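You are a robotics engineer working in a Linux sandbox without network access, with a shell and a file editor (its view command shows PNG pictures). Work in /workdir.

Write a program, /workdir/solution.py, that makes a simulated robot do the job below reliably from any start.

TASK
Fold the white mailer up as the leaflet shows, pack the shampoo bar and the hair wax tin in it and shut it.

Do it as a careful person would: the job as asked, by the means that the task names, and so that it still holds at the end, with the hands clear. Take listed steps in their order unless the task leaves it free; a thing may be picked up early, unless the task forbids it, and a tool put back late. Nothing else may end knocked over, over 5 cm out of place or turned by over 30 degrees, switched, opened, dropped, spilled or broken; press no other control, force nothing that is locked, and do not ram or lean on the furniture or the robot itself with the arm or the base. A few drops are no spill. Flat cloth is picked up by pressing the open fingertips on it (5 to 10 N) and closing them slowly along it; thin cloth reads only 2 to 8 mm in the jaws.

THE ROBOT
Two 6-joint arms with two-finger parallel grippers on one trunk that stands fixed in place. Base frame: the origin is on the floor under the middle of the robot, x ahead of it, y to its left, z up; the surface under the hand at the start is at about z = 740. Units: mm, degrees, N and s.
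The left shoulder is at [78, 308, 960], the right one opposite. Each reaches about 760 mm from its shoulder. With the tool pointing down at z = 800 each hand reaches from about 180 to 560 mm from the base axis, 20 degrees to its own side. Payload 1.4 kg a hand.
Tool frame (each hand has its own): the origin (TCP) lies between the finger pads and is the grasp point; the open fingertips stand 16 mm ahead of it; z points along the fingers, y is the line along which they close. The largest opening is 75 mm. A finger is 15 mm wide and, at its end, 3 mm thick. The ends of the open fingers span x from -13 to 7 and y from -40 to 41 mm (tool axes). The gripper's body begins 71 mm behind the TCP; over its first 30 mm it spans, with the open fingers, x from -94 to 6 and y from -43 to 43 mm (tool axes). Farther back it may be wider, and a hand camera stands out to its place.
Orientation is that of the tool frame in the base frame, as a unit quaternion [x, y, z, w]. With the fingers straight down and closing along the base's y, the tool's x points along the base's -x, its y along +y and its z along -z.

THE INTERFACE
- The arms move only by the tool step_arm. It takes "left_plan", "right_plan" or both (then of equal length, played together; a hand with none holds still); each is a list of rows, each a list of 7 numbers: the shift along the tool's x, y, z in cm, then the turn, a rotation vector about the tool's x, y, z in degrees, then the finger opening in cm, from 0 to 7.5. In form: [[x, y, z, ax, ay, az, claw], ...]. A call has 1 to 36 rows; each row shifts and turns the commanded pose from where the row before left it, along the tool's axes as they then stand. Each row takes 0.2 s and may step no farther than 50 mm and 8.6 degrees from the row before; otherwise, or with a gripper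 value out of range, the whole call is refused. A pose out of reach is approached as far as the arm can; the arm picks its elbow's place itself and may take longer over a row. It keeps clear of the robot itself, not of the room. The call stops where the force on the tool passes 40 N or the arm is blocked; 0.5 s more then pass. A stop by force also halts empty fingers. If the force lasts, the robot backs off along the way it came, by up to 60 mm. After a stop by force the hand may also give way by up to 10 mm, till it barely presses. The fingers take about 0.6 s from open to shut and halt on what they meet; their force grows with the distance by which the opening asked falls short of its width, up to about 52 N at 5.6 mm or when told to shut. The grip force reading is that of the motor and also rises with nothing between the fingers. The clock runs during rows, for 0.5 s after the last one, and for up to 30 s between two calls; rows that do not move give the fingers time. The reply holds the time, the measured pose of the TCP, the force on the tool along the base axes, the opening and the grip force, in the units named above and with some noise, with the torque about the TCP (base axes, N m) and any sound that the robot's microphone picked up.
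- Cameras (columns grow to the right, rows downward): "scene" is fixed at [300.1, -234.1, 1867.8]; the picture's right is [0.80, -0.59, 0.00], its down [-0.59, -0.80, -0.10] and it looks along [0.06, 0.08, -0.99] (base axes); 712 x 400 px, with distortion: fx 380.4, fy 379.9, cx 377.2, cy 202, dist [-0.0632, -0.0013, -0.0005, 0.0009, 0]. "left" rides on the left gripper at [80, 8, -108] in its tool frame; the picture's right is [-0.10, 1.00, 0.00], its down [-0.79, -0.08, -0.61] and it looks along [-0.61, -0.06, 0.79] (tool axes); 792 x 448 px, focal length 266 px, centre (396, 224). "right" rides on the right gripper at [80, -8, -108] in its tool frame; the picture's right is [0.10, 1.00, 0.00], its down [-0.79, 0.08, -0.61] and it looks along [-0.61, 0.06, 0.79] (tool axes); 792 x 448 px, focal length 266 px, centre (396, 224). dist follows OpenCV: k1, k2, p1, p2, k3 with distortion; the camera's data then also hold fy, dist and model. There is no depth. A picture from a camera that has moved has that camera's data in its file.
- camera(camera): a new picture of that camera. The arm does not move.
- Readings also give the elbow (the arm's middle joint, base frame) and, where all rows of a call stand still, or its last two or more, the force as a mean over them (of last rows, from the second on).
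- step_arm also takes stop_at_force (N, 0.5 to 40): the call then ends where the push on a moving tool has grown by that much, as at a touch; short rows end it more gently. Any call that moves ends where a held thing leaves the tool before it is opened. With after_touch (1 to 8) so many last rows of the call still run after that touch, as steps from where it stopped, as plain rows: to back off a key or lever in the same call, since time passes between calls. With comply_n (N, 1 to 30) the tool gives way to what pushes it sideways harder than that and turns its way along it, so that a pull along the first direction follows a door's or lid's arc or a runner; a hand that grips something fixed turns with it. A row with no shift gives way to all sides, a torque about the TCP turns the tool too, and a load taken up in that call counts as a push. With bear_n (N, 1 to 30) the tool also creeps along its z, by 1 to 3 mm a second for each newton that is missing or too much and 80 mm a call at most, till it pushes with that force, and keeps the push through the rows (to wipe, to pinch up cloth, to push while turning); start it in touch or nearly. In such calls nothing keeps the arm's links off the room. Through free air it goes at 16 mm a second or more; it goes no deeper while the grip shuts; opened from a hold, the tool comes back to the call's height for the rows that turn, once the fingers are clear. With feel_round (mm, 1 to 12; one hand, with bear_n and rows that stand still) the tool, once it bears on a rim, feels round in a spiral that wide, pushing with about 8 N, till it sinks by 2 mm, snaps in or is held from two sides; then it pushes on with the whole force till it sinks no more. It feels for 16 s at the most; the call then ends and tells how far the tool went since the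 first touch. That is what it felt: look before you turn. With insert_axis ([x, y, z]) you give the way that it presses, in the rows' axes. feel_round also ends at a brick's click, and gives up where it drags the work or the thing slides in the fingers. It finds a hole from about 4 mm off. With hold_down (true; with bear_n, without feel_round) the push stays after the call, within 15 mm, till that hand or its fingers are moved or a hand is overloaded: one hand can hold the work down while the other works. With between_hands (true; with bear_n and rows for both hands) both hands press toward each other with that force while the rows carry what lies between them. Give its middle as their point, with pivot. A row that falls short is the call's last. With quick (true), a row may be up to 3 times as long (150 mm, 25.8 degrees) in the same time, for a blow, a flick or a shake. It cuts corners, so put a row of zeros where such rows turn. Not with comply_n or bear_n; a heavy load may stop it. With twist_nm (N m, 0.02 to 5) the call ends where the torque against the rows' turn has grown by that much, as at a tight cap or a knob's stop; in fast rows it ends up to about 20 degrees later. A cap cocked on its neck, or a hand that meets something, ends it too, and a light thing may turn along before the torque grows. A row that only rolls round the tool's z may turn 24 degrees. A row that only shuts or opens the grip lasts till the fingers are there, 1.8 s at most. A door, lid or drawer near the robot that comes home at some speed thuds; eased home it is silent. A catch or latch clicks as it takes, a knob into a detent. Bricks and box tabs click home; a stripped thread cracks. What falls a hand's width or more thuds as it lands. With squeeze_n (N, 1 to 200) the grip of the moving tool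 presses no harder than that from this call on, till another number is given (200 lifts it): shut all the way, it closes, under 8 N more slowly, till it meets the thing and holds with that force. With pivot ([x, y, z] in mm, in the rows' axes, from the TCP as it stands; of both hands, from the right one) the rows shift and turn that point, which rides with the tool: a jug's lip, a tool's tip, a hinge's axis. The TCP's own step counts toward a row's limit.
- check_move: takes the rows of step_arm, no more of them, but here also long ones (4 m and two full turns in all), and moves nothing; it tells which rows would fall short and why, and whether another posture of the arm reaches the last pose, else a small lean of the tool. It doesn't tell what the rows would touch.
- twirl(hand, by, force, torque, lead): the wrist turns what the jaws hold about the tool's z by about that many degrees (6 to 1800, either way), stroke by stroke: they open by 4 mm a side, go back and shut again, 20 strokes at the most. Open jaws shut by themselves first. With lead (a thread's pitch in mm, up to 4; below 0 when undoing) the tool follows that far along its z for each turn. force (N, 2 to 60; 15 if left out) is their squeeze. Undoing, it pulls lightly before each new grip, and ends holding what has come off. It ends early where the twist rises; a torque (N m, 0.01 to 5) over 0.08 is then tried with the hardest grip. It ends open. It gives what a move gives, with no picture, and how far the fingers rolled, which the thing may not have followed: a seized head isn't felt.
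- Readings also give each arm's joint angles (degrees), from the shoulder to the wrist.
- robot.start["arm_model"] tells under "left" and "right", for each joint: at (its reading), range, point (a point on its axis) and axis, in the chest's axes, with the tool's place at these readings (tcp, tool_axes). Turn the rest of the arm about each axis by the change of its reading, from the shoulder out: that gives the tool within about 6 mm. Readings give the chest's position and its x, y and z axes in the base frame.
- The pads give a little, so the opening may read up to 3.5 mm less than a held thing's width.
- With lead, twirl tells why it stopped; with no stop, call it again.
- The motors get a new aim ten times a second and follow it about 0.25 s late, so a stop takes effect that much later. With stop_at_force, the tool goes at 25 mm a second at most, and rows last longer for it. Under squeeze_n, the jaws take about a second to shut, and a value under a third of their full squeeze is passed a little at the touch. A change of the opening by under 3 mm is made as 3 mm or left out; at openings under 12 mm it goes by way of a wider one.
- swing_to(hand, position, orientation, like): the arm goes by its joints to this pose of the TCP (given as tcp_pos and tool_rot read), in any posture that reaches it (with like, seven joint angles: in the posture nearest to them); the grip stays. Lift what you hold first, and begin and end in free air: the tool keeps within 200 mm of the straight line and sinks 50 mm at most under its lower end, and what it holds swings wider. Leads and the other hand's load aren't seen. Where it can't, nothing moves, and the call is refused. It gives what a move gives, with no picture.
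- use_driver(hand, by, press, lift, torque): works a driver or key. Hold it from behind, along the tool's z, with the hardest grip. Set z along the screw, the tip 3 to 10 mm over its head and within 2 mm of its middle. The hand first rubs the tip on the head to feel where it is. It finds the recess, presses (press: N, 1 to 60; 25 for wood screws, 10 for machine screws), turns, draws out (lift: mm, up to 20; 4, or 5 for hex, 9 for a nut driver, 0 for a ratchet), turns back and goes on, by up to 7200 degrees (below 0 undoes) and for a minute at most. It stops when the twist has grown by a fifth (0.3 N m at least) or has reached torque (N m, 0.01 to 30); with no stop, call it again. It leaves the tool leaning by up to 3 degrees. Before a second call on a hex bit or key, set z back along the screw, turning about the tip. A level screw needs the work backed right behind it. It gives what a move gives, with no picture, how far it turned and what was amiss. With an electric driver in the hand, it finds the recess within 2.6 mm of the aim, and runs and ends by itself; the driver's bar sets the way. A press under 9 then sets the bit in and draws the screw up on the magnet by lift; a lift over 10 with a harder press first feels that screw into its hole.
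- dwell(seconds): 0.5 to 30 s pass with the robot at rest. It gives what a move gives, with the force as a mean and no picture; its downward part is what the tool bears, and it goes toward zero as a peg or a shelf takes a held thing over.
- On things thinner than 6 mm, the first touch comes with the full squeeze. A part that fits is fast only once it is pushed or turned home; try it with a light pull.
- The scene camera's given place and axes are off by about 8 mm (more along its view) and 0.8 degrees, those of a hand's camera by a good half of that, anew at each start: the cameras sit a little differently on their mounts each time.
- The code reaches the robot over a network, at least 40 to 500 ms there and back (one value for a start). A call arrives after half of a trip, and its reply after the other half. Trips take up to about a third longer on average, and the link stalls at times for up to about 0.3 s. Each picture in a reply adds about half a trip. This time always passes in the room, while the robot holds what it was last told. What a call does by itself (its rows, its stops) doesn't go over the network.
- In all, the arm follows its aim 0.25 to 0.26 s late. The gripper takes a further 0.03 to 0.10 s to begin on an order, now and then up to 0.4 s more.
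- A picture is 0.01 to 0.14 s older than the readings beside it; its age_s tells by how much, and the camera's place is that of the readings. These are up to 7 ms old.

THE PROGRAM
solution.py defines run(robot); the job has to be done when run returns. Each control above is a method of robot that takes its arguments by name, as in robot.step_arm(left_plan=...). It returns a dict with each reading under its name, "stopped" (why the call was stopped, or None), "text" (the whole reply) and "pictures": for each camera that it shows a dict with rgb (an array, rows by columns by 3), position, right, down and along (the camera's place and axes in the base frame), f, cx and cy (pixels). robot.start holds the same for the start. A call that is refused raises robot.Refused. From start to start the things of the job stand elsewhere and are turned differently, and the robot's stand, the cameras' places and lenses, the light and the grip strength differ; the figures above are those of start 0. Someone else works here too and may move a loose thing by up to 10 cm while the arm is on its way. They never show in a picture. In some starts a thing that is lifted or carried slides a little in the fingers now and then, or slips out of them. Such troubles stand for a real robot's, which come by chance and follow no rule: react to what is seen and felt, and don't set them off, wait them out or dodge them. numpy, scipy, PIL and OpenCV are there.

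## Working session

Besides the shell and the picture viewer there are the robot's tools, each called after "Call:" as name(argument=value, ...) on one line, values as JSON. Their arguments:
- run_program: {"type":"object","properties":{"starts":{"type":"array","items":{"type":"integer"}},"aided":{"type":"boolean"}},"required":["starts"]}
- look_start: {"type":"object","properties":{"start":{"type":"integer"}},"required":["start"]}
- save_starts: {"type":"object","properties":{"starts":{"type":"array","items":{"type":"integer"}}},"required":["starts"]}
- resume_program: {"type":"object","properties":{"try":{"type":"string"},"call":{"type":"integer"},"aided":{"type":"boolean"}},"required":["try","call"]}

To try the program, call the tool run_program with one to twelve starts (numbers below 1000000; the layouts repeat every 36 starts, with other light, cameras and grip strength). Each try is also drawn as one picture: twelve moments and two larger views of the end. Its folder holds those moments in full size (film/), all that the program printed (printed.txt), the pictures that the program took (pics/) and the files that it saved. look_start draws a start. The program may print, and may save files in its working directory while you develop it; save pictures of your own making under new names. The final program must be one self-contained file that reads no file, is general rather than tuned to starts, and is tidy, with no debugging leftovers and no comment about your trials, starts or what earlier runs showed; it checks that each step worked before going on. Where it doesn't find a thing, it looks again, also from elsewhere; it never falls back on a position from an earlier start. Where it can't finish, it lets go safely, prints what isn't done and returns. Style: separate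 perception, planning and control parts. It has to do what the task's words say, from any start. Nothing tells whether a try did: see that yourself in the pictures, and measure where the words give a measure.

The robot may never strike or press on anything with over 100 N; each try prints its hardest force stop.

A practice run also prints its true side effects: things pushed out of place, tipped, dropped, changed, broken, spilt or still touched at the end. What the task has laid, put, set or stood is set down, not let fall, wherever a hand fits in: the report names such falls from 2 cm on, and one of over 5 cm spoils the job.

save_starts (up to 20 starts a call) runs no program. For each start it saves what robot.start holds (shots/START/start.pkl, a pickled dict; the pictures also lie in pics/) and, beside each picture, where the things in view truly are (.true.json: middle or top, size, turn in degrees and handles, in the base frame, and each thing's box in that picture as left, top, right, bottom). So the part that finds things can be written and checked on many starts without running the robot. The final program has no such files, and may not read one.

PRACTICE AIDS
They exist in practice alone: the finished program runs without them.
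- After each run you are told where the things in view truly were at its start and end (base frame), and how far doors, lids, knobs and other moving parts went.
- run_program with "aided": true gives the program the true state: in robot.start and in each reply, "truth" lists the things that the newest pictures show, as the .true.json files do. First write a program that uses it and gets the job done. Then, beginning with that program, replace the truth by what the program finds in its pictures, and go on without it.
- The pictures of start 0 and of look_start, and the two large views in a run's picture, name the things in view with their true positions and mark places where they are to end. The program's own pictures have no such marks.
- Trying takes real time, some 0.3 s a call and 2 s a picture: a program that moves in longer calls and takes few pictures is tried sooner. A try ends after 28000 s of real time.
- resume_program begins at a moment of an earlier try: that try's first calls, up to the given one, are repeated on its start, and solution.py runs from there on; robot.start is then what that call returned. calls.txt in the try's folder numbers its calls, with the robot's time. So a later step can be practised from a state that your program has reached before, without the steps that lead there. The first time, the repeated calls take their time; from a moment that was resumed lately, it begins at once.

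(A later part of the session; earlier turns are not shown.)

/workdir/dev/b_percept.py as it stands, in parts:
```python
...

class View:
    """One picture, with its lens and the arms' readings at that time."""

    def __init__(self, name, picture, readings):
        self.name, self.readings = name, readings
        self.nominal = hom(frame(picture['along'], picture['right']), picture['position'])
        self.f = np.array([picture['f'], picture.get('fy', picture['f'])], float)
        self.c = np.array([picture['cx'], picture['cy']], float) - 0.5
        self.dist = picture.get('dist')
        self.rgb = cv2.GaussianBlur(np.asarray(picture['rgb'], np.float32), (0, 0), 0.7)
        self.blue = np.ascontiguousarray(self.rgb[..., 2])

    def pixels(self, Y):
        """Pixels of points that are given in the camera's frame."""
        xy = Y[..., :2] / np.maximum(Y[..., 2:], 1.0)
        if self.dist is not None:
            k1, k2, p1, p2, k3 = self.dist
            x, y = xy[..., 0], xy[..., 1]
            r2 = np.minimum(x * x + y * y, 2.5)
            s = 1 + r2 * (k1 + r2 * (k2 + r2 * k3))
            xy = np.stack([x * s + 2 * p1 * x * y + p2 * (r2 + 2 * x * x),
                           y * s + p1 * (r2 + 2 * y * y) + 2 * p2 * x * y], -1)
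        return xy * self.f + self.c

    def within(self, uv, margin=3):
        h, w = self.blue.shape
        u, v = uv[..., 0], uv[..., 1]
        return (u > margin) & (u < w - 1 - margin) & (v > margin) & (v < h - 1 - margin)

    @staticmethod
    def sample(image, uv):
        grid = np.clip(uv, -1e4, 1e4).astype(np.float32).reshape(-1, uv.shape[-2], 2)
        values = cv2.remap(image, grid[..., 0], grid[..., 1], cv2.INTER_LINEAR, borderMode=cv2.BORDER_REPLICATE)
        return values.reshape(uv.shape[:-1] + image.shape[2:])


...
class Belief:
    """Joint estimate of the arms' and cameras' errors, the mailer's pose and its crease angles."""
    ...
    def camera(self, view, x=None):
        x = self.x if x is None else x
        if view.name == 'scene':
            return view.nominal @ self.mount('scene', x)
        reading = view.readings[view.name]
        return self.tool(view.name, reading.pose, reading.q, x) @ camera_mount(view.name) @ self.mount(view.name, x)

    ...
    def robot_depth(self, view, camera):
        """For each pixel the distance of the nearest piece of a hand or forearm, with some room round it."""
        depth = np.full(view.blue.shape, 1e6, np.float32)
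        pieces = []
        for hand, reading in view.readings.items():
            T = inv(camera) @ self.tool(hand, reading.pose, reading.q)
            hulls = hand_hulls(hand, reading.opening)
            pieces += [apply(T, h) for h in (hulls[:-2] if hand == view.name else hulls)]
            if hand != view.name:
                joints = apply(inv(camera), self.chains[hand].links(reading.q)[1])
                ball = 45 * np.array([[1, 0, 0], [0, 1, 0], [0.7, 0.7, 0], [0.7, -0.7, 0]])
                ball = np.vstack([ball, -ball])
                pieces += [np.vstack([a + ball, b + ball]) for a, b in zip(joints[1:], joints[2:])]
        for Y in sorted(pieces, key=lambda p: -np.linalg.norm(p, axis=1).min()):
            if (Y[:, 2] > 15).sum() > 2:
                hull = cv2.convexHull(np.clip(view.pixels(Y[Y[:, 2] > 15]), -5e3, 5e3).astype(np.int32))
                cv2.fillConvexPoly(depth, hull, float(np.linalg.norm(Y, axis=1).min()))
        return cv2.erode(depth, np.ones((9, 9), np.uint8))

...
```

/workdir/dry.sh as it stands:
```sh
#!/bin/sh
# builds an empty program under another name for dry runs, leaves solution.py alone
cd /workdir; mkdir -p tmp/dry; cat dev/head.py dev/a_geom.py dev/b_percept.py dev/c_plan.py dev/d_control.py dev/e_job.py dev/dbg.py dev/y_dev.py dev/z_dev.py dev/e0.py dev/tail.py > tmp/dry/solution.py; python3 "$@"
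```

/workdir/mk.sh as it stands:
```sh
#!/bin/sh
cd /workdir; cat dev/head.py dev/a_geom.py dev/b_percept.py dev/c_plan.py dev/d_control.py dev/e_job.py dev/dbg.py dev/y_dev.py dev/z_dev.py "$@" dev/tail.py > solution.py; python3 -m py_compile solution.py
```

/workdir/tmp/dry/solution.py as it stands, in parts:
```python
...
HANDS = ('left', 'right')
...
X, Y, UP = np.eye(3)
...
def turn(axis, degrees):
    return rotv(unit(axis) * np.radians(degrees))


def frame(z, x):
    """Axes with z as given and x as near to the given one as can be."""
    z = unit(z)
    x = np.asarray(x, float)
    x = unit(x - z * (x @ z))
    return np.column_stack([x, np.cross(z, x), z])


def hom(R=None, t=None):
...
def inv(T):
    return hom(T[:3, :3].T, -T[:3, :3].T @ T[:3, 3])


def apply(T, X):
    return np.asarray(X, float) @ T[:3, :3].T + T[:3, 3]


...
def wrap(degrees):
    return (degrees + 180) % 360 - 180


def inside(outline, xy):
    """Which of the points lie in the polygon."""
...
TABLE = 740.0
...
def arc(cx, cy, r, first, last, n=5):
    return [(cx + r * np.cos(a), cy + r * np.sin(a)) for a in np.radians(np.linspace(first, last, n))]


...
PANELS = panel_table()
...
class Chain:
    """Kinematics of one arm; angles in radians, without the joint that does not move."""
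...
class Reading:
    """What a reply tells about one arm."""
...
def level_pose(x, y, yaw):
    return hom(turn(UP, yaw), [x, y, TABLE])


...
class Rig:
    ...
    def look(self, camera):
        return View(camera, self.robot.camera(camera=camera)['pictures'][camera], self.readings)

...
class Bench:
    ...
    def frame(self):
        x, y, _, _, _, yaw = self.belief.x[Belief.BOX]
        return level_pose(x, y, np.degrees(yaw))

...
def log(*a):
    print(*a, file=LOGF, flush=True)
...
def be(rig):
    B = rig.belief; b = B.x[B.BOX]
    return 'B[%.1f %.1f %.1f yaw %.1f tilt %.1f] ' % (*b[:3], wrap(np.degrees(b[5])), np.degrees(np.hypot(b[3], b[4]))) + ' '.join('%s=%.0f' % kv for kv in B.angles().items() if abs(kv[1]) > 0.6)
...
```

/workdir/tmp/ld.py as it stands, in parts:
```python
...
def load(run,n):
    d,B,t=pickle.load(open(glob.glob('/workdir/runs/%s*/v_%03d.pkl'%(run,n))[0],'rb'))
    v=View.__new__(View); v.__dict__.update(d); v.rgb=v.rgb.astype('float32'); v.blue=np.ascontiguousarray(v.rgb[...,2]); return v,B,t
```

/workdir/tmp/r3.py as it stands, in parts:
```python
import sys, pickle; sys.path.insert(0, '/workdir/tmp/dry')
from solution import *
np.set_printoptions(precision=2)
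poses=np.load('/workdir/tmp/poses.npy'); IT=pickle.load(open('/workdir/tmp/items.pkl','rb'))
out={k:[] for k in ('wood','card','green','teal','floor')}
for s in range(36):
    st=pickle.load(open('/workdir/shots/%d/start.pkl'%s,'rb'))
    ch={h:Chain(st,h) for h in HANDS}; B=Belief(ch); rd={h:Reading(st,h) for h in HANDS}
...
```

```bash
cd /workdir && cp -r dev tmp/dev_backup_074 && python3 - <<'EOF'
s=open('dev/b_percept.py').read()
a=s.index("class View:"); b=s.index("    def pixels(self, Y):")
s=s[:a]+'''class View:
    """One picture, with its lens and the arms' readings at that time. Colours are kept as logarithms."""

    def __init__(self, name, picture, readings):
        self.name, self.readings = name, readings
        self.nominal = hom(frame(picture['along'], picture['right']), picture['position'])
        self.f = np.array([picture['f'], picture.get('fy', picture['f'])], float)
        self.c = np.array([picture['cx'], picture['cy']], float) - 0.5
        self.dist = picture.get('dist')
        self.rgb = cv2.GaussianBlur(np.asarray(picture['rgb'], np.float32), (0, 0), 0.7)
        red, green, blue = np.log(self.rgb + 4).transpose(2, 0, 1)
        self.shade, self.cool, self.green = (green + blue) / 2, blue - red, green - (red + blue) / 2

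    def wood_tint(self):
        """The tint of the table, which is the warmest of the large things in view."""
        wood = np.abs(self.cool - np.percentile(self.cool, 8) - 0.03) < 0.07
        return np.median(self.cool[wood]), np.median(self.green[wood])

    def balance(self, tint):
        """Counts the colours from those of the table."""
        self.cool, self.green = self.cool - tint[0], self.green - tint[1]
        self.shade = self.shade - np.median(self.shade[np.abs(self.cool) < 0.08])

'''+s[b:]
s=s.replace("h, w = self.blue.shape","h, w = self.shade.shape").replace("np.full(view.blue.shape","np.full(view.shade.shape")
open('dev/b_percept.py','w').write(s)
EOF
cat > dev/b_survey.py <<'EOF'


class Sight:
    """A view together with where its camera is thought to be."""

    def __init__(self, view, belief):
        self.view, self.camera = view, belief.camera(view)
        self.hidden = belief.robot_depth(view, self.camera)

    def project(self, points):
        """Pixels of points, and whether the camera has them in plain view."""
        local = apply(inv(self.camera), points)
        uv = self.view.pixels(local)
        free = self.view.sample(self.hidden, uv) > np.linalg.norm(local, axis=-1)
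        return uv, free & self.view.within(uv) & (local[..., 2] > 25) & (np.abs(local[..., :2]).max(-1) < 1.6 * local[..., 2])


class TableMap:
    """What a camera shows of the plane of the table, as seen from above."""
    STEP = 6.0
    XS, YS = np.arange(60, 900, STEP), np.arange(-720, 720, STEP)

    def __init__(self, sight):
        self.grid = np.stack(np.meshgrid(self.XS, self.YS, [TABLE], indexing='ij'), -1)[:, :, 0]
        uv, self.seen = sight.project(self.grid)
        cool, shade = (sight.view.sample(image, uv) for image in (sight.view.cool, sight.view.shade))
        grey = np.clip((cool - 0.06) / 0.12, 0, 1)
        self.wood = (self.seen * (1 - grey)).astype(np.float32)
        self.card = (self.seen * grey * np.clip((shade + 0.35) / 0.35, 0, 1)).astype(np.float32)

    @classmethod
    def blank(cls, yaw, size=48):
        """The flat blank as a stencil, with the middle of its floor panel in the middle."""
        stencil = np.zeros((2 * size + 1, 2 * size + 1), np.uint8)
        for *_, outline in PANELS.values():
            corners = np.array(outline) @ turn(UP, yaw)[:2, :2].T / cls.STEP + size
            cv2.fillPoly(stencil, [np.round(16 * corners[:, ::-1]).astype(np.int32)], 1, shift=4)
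        return stencil

    def find_blank(self):
        """How well the flat blank fits at best (up to 2), and its x, y and yaw there."""
        within = 2 * self.card - self.seen.astype(np.float32)
        fits = []
        for yaw in range(0, 360, 4):
            stencil = self.blank(yaw)
            core = cv2.erode(stencil, np.ones((3, 3), np.uint8))
            ring = cv2.dilate(stencil, np.ones((7, 7), np.uint8)) - stencil
            score = sum(cv2.filter2D(image, -1, part.astype(np.float32) / part.sum(), borderType=cv2.BORDER_CONSTANT)
                        for image, part in ((within, core), (self.wood - self.card, ring)))
            i, j = np.unravel_index(score.argmax(), score.shape)
            fits.append((score[i, j], self.XS[i], self.YS[j], yaw))
        return max(fits)


def free_table(maps, box):
    """From where to where, along x, the middle of the table is free but for the flat blank."""
    grid = maps[0].grid
    local = apply(inv(box), grid)[..., :2]
    blank = np.any([inside(outline, local) for *_, outline in PANELS.values()], 0)
    counted = (np.abs(grid[..., 1]) < 400) & (cv2.dilate(blank.astype(np.uint8), np.ones((7, 7), np.uint8)) == 0)
    wood, seen = (sum(getattr(m, name) * counted for m in maps) for name in ('wood', 'seen'))
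    table = (wood.sum(1) > 0.6 * seen.sum(1)) & (seen.sum(1) > 10)
    white = cv2.erode((sum(m.card * counted for m in maps) > 0.6 * seen).astype(np.uint8), np.ones((1, 7), np.uint8))
    xs = TableMap.XS
    return xs[np.argmax(table)], xs[(white.any(1) & (xs > 520)) | (xs > 800)][0]


class Thing:
    """A thing to be packed, known by its size and by the colour of some of its faces."""

    def __init__(self, name, height, tint, faces, yaws):
        self.name, self.height, self.tint, self.faces, self.yaws = name, height, tint, faces, yaws

    def blobs(self, sight, ground):
        """The places on the table, or on another level, where this colour is seen, the largest first."""
        xs, ys = np.arange(170, 720, 3.0), np.arange(-660, 660, 3.0)
        grid = np.stack(np.meshgrid(xs, ys, [ground + self.height], indexing='ij'), -1)[:, :, 0]
        uv, seen = sight.project(grid)
        mask = (sight.view.sample(self.tint(sight.view), uv) > 0.5) & seen
        mask = cv2.morphologyEx(mask.astype(np.uint8), cv2.MORPH_CLOSE, np.ones((5, 5), np.uint8))
        _, _, stats, middles = cv2.connectedComponentsWithStats(mask)
        found = [(area, xs[0] + 3 * i, ys[0] + 3 * j) for area, (j, i) in zip(stats[1:, 4], middles[1:]) if 30 < area < 900]
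        return [place for _, *place in sorted(found, reverse=True)[:3]]

    def overlap(self, sight, pose, window, colour, free):
        """How well the coloured faces at this pose cover the colour in a window of the picture (0 to 1)."""
        drawn = np.zeros(colour.shape, np.uint8)
        eye = apply(inv(pose), sight.camera[:3, 3])
        for corners, normal in self.faces:
            if (eye - corners[0]) @ normal > 0:
                uv = sight.view.pixels(apply(inv(sight.camera) @ pose, corners))
                cv2.fillConvexPoly(drawn, np.round(16 * window(uv)).astype(np.int32), 1, shift=4)
        both = (drawn * colour).sum()
        return both / (colour.sum() + np.count_nonzero(drawn & free) - both + 0.3 * np.count_nonzero(drawn > free) + 1)

    def fit(self, sight, place, ground):
        """The best overlap near a place, and x, y and yaw for it."""
        around = np.array([[*place, ground + self.height / 2]]) + 70 * np.array([X, -X, Y, -Y, X + Y, X - Y, Y - X, -X - Y]) * 0.8
        uv = sight.project(around)[0]
        corner, scale = uv.min(0), np.ptp(uv, axis=0) / 120
        grid = corner + scale * np.mgrid[:120, :120][::-1].transpose(1, 2, 0)
        free = (sight.view.within(grid) & (sight.view.sample(sight.hidden, grid) > 1e5)).astype(np.uint8)
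        colour = cv2.morphologyEx(sight.view.sample(self.tint(sight.view), grid), cv2.MORPH_CLOSE, np.ones((7, 7))) * free

        def score(guess):
            pose = hom(turn(UP, guess[2]), [*guess[:2], ground])
            return self.overlap(sight, pose, lambda uv: (uv - corner) / scale, colour, free)

        def climb(guess, steps):
            best = score(guess)
            for step in steps:
                moves = step * np.vstack([np.eye(3), -np.eye(3)]) * [1, 1, 1.5 * (len(self.yaws) > 1)]
                while (better := max((score(guess + m), tuple(guess + m)) for m in moves))[0] > best:
                    best, guess = better[0], np.array(better[1])
            return best, tuple(guess)

        starts = [np.array([*(place - turn(UP, yaw)[:2, 1] * aside), yaw]) for yaw in self.yaws for aside in (0, 14)]
        starts = sorted((climb(guess, [6]) for guess in sorted(starts, key=score)[-10:]), reverse=True)[:3]
        return max(climb(np.array(guess), [3, 1.5, 0.7]) for _, guess in starts)

    def find(self, sight, ground=TABLE):
        """How well the thing fits at best in a view (0 to 1), and its x, y and yaw there."""
        return max([self.fit(sight, np.array(place), ground) for place in self.blobs(sight, ground)] + [(0.0, (0, 0, 0))])


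def bar_faces(length=39.0, width=26.0, height=20.0, band=15.0):
    """The green of the bar's carton: its sides, and a band on its top."""
    corners = np.array([(length, -width, 0), (length, width, 0), (-length, width, 0), (-length, -width, 0)])
    sides = [(np.array([a, b, b + height * UP, a + height * UP]), a + b) for a, b in zip(corners, np.roll(corners, -1, 0))]
    top = np.array([(length, width - band, height), (length, width, height), (-length, width, height), (-length, width - band, height)])
    return sides + [(top, UP)]


BAR = Thing('shampoo bar', 20.0, lambda view: np.clip((view.green - 0.15) / 0.3, 0, 1), bar_faces(), range(0, 360, 15))
TIN = Thing('hair wax tin', 18.0,
            lambda view: np.clip((view.cool - 0.25) / 0.2, 0, 1) * np.clip((view.green + 0.03) / 0.06, 0, 1),
            [(np.array([(x, y, 18.0) for x, y in arc(0, 0, 23.5, 0, 340, 18)]), UP)], [0])
EOF
sed -i 's#dev/b_percept.py#dev/b_percept.py dev/b_survey.py#' mk.sh dry.sh
cat > tmp/r4.py <<'EOF'
import sys, pickle; sys.path.insert(0, '/workdir/tmp/dry')
from solution import *
poses=np.load('/workdir/tmp/poses.npy'); IT=pickle.load(open('/workdir/tmp/items.pkl','rb'))
for s in range(36):
    st=pickle.load(open('/workdir/shots/%d/start.pkl'%s,'rb'))
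    ch={h:Chain(st,h) for h in HANDS}; B=Belief(ch); rd={h:Reading(st,h) for h in HANDS}
    txt=[]; maps=[]; t0=time.time()
    for cam in ('scene','left','right'):
        v=View(cam,st['pictures'][cam],rd); v.balance(v.wood_tint()); S=Sight(v,B); m=TableMap(S); maps.append(m)
        sc,x,y,yaw=m.find_blank()
        t='%s %.2f(%3.0f %3.0f %3.0f)'%(cam[0],sc,x-poses[s][0],y-poses[s][1],wrap(yaw-np.degrees(poses[s][2])))
        if cam=='scene': box=level_pose(x,y,yaw)
        for th in (BAR,TIN):
            if cam==('right' if th is BAR else 'left'): continue
            sc,(x,y,yaw)=th.find(S); T=IT[s][th.name]
            t+=' %s%.2f(%3.0f %3.0f%s)'%(th.name[0],sc,x-T[0],y-T[1],' %3.0f'%wrap(yaw-T[2]) if th is BAR else '') if sc else ' -'
        txt.append(t)
    print('%2d'%s,' | '.join(txt),'%d %d'%free_table(maps[:1],box),'%d %d'%free_table(maps,box))
print(time.time()-t0)
EOF
time ./dry.sh tmp/r4.py
```

```text
 0 s 1.48(  6  -8   0) s0.52( 19  35 174) h0.54(  5  -6) | l 1.02( 24  -2  -4) s0.87(  5  -3  -2) | r 1.55(-18   4   0) h0.63(-10   8) 270 756 264 762
 1 s 1.88( 12  10   1) s0.70( 11  11   1) h0.63( 13  11) | l 1.43(-12 -14   1) s0.78(-20  -8   0) | r 1.43( 24 -14  -3) h0.21(-281 100) 330 804 318 804
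 2 s 1.61(  4   6  -0) s0.73(  4   4  -1) h0.66(  0   3) | l 0.78(130 -12 100) s0.78( 52  40   4) | r 1.34(-20 -18  -0) h0.25( 66 874) 312 756 312 756
 3 s 1.30(  0 -12   1) - - | l 1.59(  0   6   1) s0.79(  2   6   1) | r 0.92( 24  18  -3) h0.63(  1  22) 264 732 270 732
 4 s 1.45( 12  -2  -1) - - | l 1.21( 12 -14   7) s0.77( -8 -23   6) | r 1.36(-12  10  -1) h0.64(-18  15) 222 684 222 684
 5 s 1.70( -5 -27  -1) s0.61( -9 -33  -4) h0.60( -4 -23) | l 1.10(  1 -27  -1) s0.81( -0 -23   0) | r 1.39(  7  15   3) h0.68( 20  15) 204 696 210 702
 6 s 1.56( 17  11  -2) - h0.62( 13   9) | l 1.31( 11  -7  -2) s0.82( 14  -3  -2) | r 1.24(  5  -1  -2) h0.56( -4 -13) 222 624 222 630
 7 s 1.74( -2  20  -1) s0.55( 28  31 177) h0.58( -3  20) | l 0.85( 22  -4  -1) s0.72(  6 -11   6) | r 1.32( 34 -10  -1) h0.19(-229 205) 312 714 324 570
 8 s 1.34(  5 -14  -2) s0.72(  4 -12  -1) h0.57(  3 -18) | l 1.03( 53  -8   6) - | r 0.64(473  28 -30) h0.47( -4   4) 264 768 264 768
 9 s 1.50( 16 -13  -2) s0.82( 13 -11  -1) h0.58(  8 -15) | l 1.06(-20  41   2) - | r 1.37( -2  -1   6) - 228 708 222 708
10 s 1.66( 17  -3   1) s0.70( 34  27 -179) h0.37(  9  -2) | l 1.14( 23 -15   5) s0.86(  1  -4   1) | r 1.39(  5  -9  -3) h0.57( -9  -5) 282 762 270 756
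11 s 1.52( 11   5   2) s0.67(  9  13   0) h0.63( 18   2) | l 1.13( 29  11   6) s0.72(  7   5   8) | r 0.70( 17  17   2) h0.20(131 -422) 270 774 276 780
12 s 0.91(  3 -12   1) - h0.64(  1 -10) | l 1.44(  3  -6   1) s0.50( -1  -4   1) | r 1.34( -3  -0  -3) h0.59( -7  -6) 264 738 264 738
13 s 1.63( -7   7   2) s0.76( -8  -8   4) h0.58(-10  12) | l 1.13(-31  19  -2) s0.71( -2  -2  -2) | r 1.48(-13  -5   2) h0.71( -2  -6) 210 630 210 630
14 s 1.36( -7  10  -1) s0.72( -9   6   1) - | l 1.31(-13   4  -1) s0.72(-11   0  -2) | r 1.15( -1  22   3) h0.64(  5  22) 252 720 258 720
15 s 1.64(-19 -16   1) s0.46(-24 -20  12) h0.60(-22 -10) | l 1.07( 17 -22  -3) s0.68( 11 -22  -3) | r 1.25(  5 -40   1) - 156 576 156 606
16 s 1.61( 17  -8  -0) s0.77( 12  -8   2) h0.60( 16  -8) | l 1.26(-13  10  -0) - | r 1.21( 23   4  -4) h0.31(  1  -2) 276 738 276 738
17 s 1.37(  7  22   0) s0.55( -0  21   1) h0.63(  9  12) | l 1.37(  7  16   0) s0.57( 12  13   2) | r 1.26(-23 -14  -4) h0.78(-19 -18) 270 708 264 708
18 s 1.17(  7   8   0) s0.68( -0   5   2) - | l 1.36(  1  -4   0) s0.84( -7  -3   1) | r 1.36(  1 -10  -4) h0.64(-14  -5) 174 630 168 630
19 s 1.48( -6  -1   1) s0.65(-11  -0   0) h0.53( -3  -5) | l 1.67(-30  -1  -7) s0.77(  4  -9  -8) | r 1.43(  0 -19  -3) h0.78( -1  -5) 252 768 258 768
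20 s 1.52( -5   8  -1) s0.72( -6   2   1) - | l 1.04( 43 -16   3) s0.79(  5  -1   1) | r 1.49(-17 -10   3) h0.78( -4 -10) 210 648 216 648
21 s 1.79(  6   5  -1) s0.74( 13   8  -0) - | l 1.30( -0  11   3) s0.69(-13   2  -0) | r 1.74( -0  -7  -1) h0.61( -5   1) 222 726 222 708
22 s 1.19(  4   3  -3) s0.71( -1 -11  -0) h0.62(  2  -4) | l 1.46( 34  27   1) s0.64( 16  25   6) | r 1.59(-14  -3   1) h0.64(  6  -5) 216 648 216 648
23 s 1.92( 16   5  -1) s0.84( 14   4  -0) h0.63( 12   2) | l 1.19(  4 -31   3) s0.87(-10 -16  -1) | r 0.79(  4  23  -1) h0.48( -9  12) 228 672 228 660
24 s 1.05( -5  -1  -2) - h0.62(-10  -0) | l 1.43(-11 -13   2) s0.77( -8  -6  -1) | r 1.69( -5 -13   6) h0.76( 31 -10) 210 648 204 648
25 s 1.89( -6   5  -2) s0.73( -3  -0   1) h0.66( -8  11) | l 1.07( 42 -19   6) - | r 1.36(-30  23   6) - 216 654 216 660
26 s 1.28( -7   3  -1) s0.75( -9   8  -1) - | l 1.51(-19   3  -1) s0.82( -9 -11  -2) | r 1.21( 11  15   3) h0.67( 22   8) 156 618 156 618
27 s 1.59( -1  -3   1) s0.68( -3   1  -1) - | l 1.48( -7 -15   1) - | r 1.42(-13  -9   1) h0.68( -9 -11) 306 720 300 720
28 s 1.65( -5  26   1) s0.61( 25  50 -177) - | l 1.26( 19  44  -3) - | r 1.49(-23  -4   1) h0.69(-14   0) 312 798 312 804
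29 s 1.50( -1 -11   1) s0.55( 33  14 179) h0.34(  2 -11) | l 0.97( -1  19   1) s0.47( -9   4   1) | r 0.81(-31  55 -123) h0.49( -6   8) 306 738 312 738
30 s 1.88(  9   3   0) - h0.63(  8   6) | l 1.00( 15 -27   0) s0.86( 12 -18   1) | r 1.18( 21  21   0) - 222 636 222 642
31 s 0.99(-14  22  -1) - h0.16(-224 -490) | l 1.35( 10   4  -1) s0.85(  6   6   0) | r 1.31( 22   4  -5) h0.78( -7  -4) 192 636 216 684
32 s 1.63( 13   7  -2) s0.50( 12  -1   8) h0.60( 13   6) | l 1.14( 25  -5  -2) s0.81( 50  19   4) | r 1.18(-41 -41   2) h0.38(-37 -12) 276 756 276 696
33 s 0.88(465 -191 -134) - - | l 1.20( 27 -23  -2) s0.84( 15 -13  -1) | r 1.12(  9  13  -6) h0.79(-31  24) 216 522 420 522
34 s 1.78( 30  -7  -3) s0.38( 43 -22   6) h0.64( 27  -8) | l 1.66(-18  11   1) s0.61(-16   8  -5) | r 1.24(-42 -49   5) h0.52(-29 -21) 240 696 222 636
35 s 1.37( 19  11   1) s0.66( 14   8  -0) h0.63( 10   9) | l 1.74(  1  11  -3) s0.88( 16  14  -1) | r 1.55(  1  11  -3) h0.95(-17   1) 222 636 204 600
1.7681934833526611
real	1m5.646s
user	1m3.787s
sys	0m0.335s
```

```bash
cd /workdir; ls dev tmp | head -150; wc -l dev/*.py; cat mk.sh dry.sh lg.sh lg2.sh
```

```text
dev:
a_geom.py
b_percept.py
b_survey.py
c_plan.py
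d_control.py
dbg.py
dry.py
e0.py
e1.py
e10.py
e11.py
e2.py
e3.py
e4.py
e5.py
e6.py
e7.py
e8.py
e9.py
e_job.py
fit0.py
head.py
kin.py
lib0.py
mo.py
model.py
mont.py
srch.py
tail.py
viz.py
y_dev.py
z_dev.py

tmp:
a.png
all0.png
all1.png
all2.png
an.py
an2.py
an3.py
an4.py
b.png
cal.pkl
d1.py
d2.py
d3.py
d4.py
dev_backup_074
dry
ik1.py
items.pkl
ld.py
m0.jpg
m1.jpg
poses.npy
r1.py
r2.py
r3.py
r4.py
s1.py
s2.py
s3.py
s4.py
sl.py
t.py
t2.py
t3.py
wr.py
x1.py
z.py
   251 dev/a_geom.py
   345 dev/b_percept.py
   137 dev/b_survey.py
   151 dev/c_plan.py
   248 dev/d_control.py
    32 dev/dbg.py
    91 dev/dry.py
     1 dev/e0.py
    22 dev/e1.py
     7 dev/e10.py
    33 dev/e11.py
    28 dev/e2.py
    27 dev/e3.py
    15 dev/e4.py
     7 dev/e5.py
    16 dev/e6.py
     5 dev/e7.py
    16 dev/e8.py
     5 dev/e9.py
   339 dev/e_job.py
    56 dev/fit0.py
     1 dev/head.py
    47 dev/kin.py
    43 dev/lib0.py
    22 dev/mo.py
   123 dev/model.py
    18 dev/mont.py
    63 dev/srch.py
     2 dev/tail.py
    18 dev/viz.py
   156 dev/y_dev.py
    22 dev/z_dev.py
  2347 total
#!/bin/sh
cd /workdir; cat dev/head.py dev/a_geom.py dev/b_percept.py dev/b_survey.py dev/c_plan.py dev/d_control.py dev/e_job.py dev/dbg.py dev/y_dev.py dev/z_dev.py "$@" dev/tail.py > solution.py; python3 -m py_compile solution.py
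#!/bin/sh
# builds an empty program under another name for dry runs, leaves solution.py alone
cd /workdir; mkdir -p tmp/dry; cat dev/head.py dev/a_geom.py dev/b_percept.py dev/b_survey.py dev/c_plan.py dev/d_control.py dev/e_job.py dev/dbg.py dev/y_dev.py dev/z_dev.py dev/e0.py dev/tail.py > tmp/dry/solution.py; python3 "$@"
#!/bin/sh
d=$(ls -d /workdir/runs/* | tail -1); [ -n "$1" ] && d=$(ls -d /workdir/runs/$1* | tail -1)
sed 's/frontear/fe/g; s/backear/be/g; s/\.0,/,/g' $d/log.txt; tail -5 $d/printed.txt
#!/bin/sh
./lg.sh $1 | grep -v "^  glance\|^right\|^chest\|^left" | sed -E "s/ (${2:-XX})=[-0-9]*//g"; d=$(ls -d /workdir/runs/* | tail -1); grep -i -n "click\|sound\|hear" $d/texts.txt | head
```

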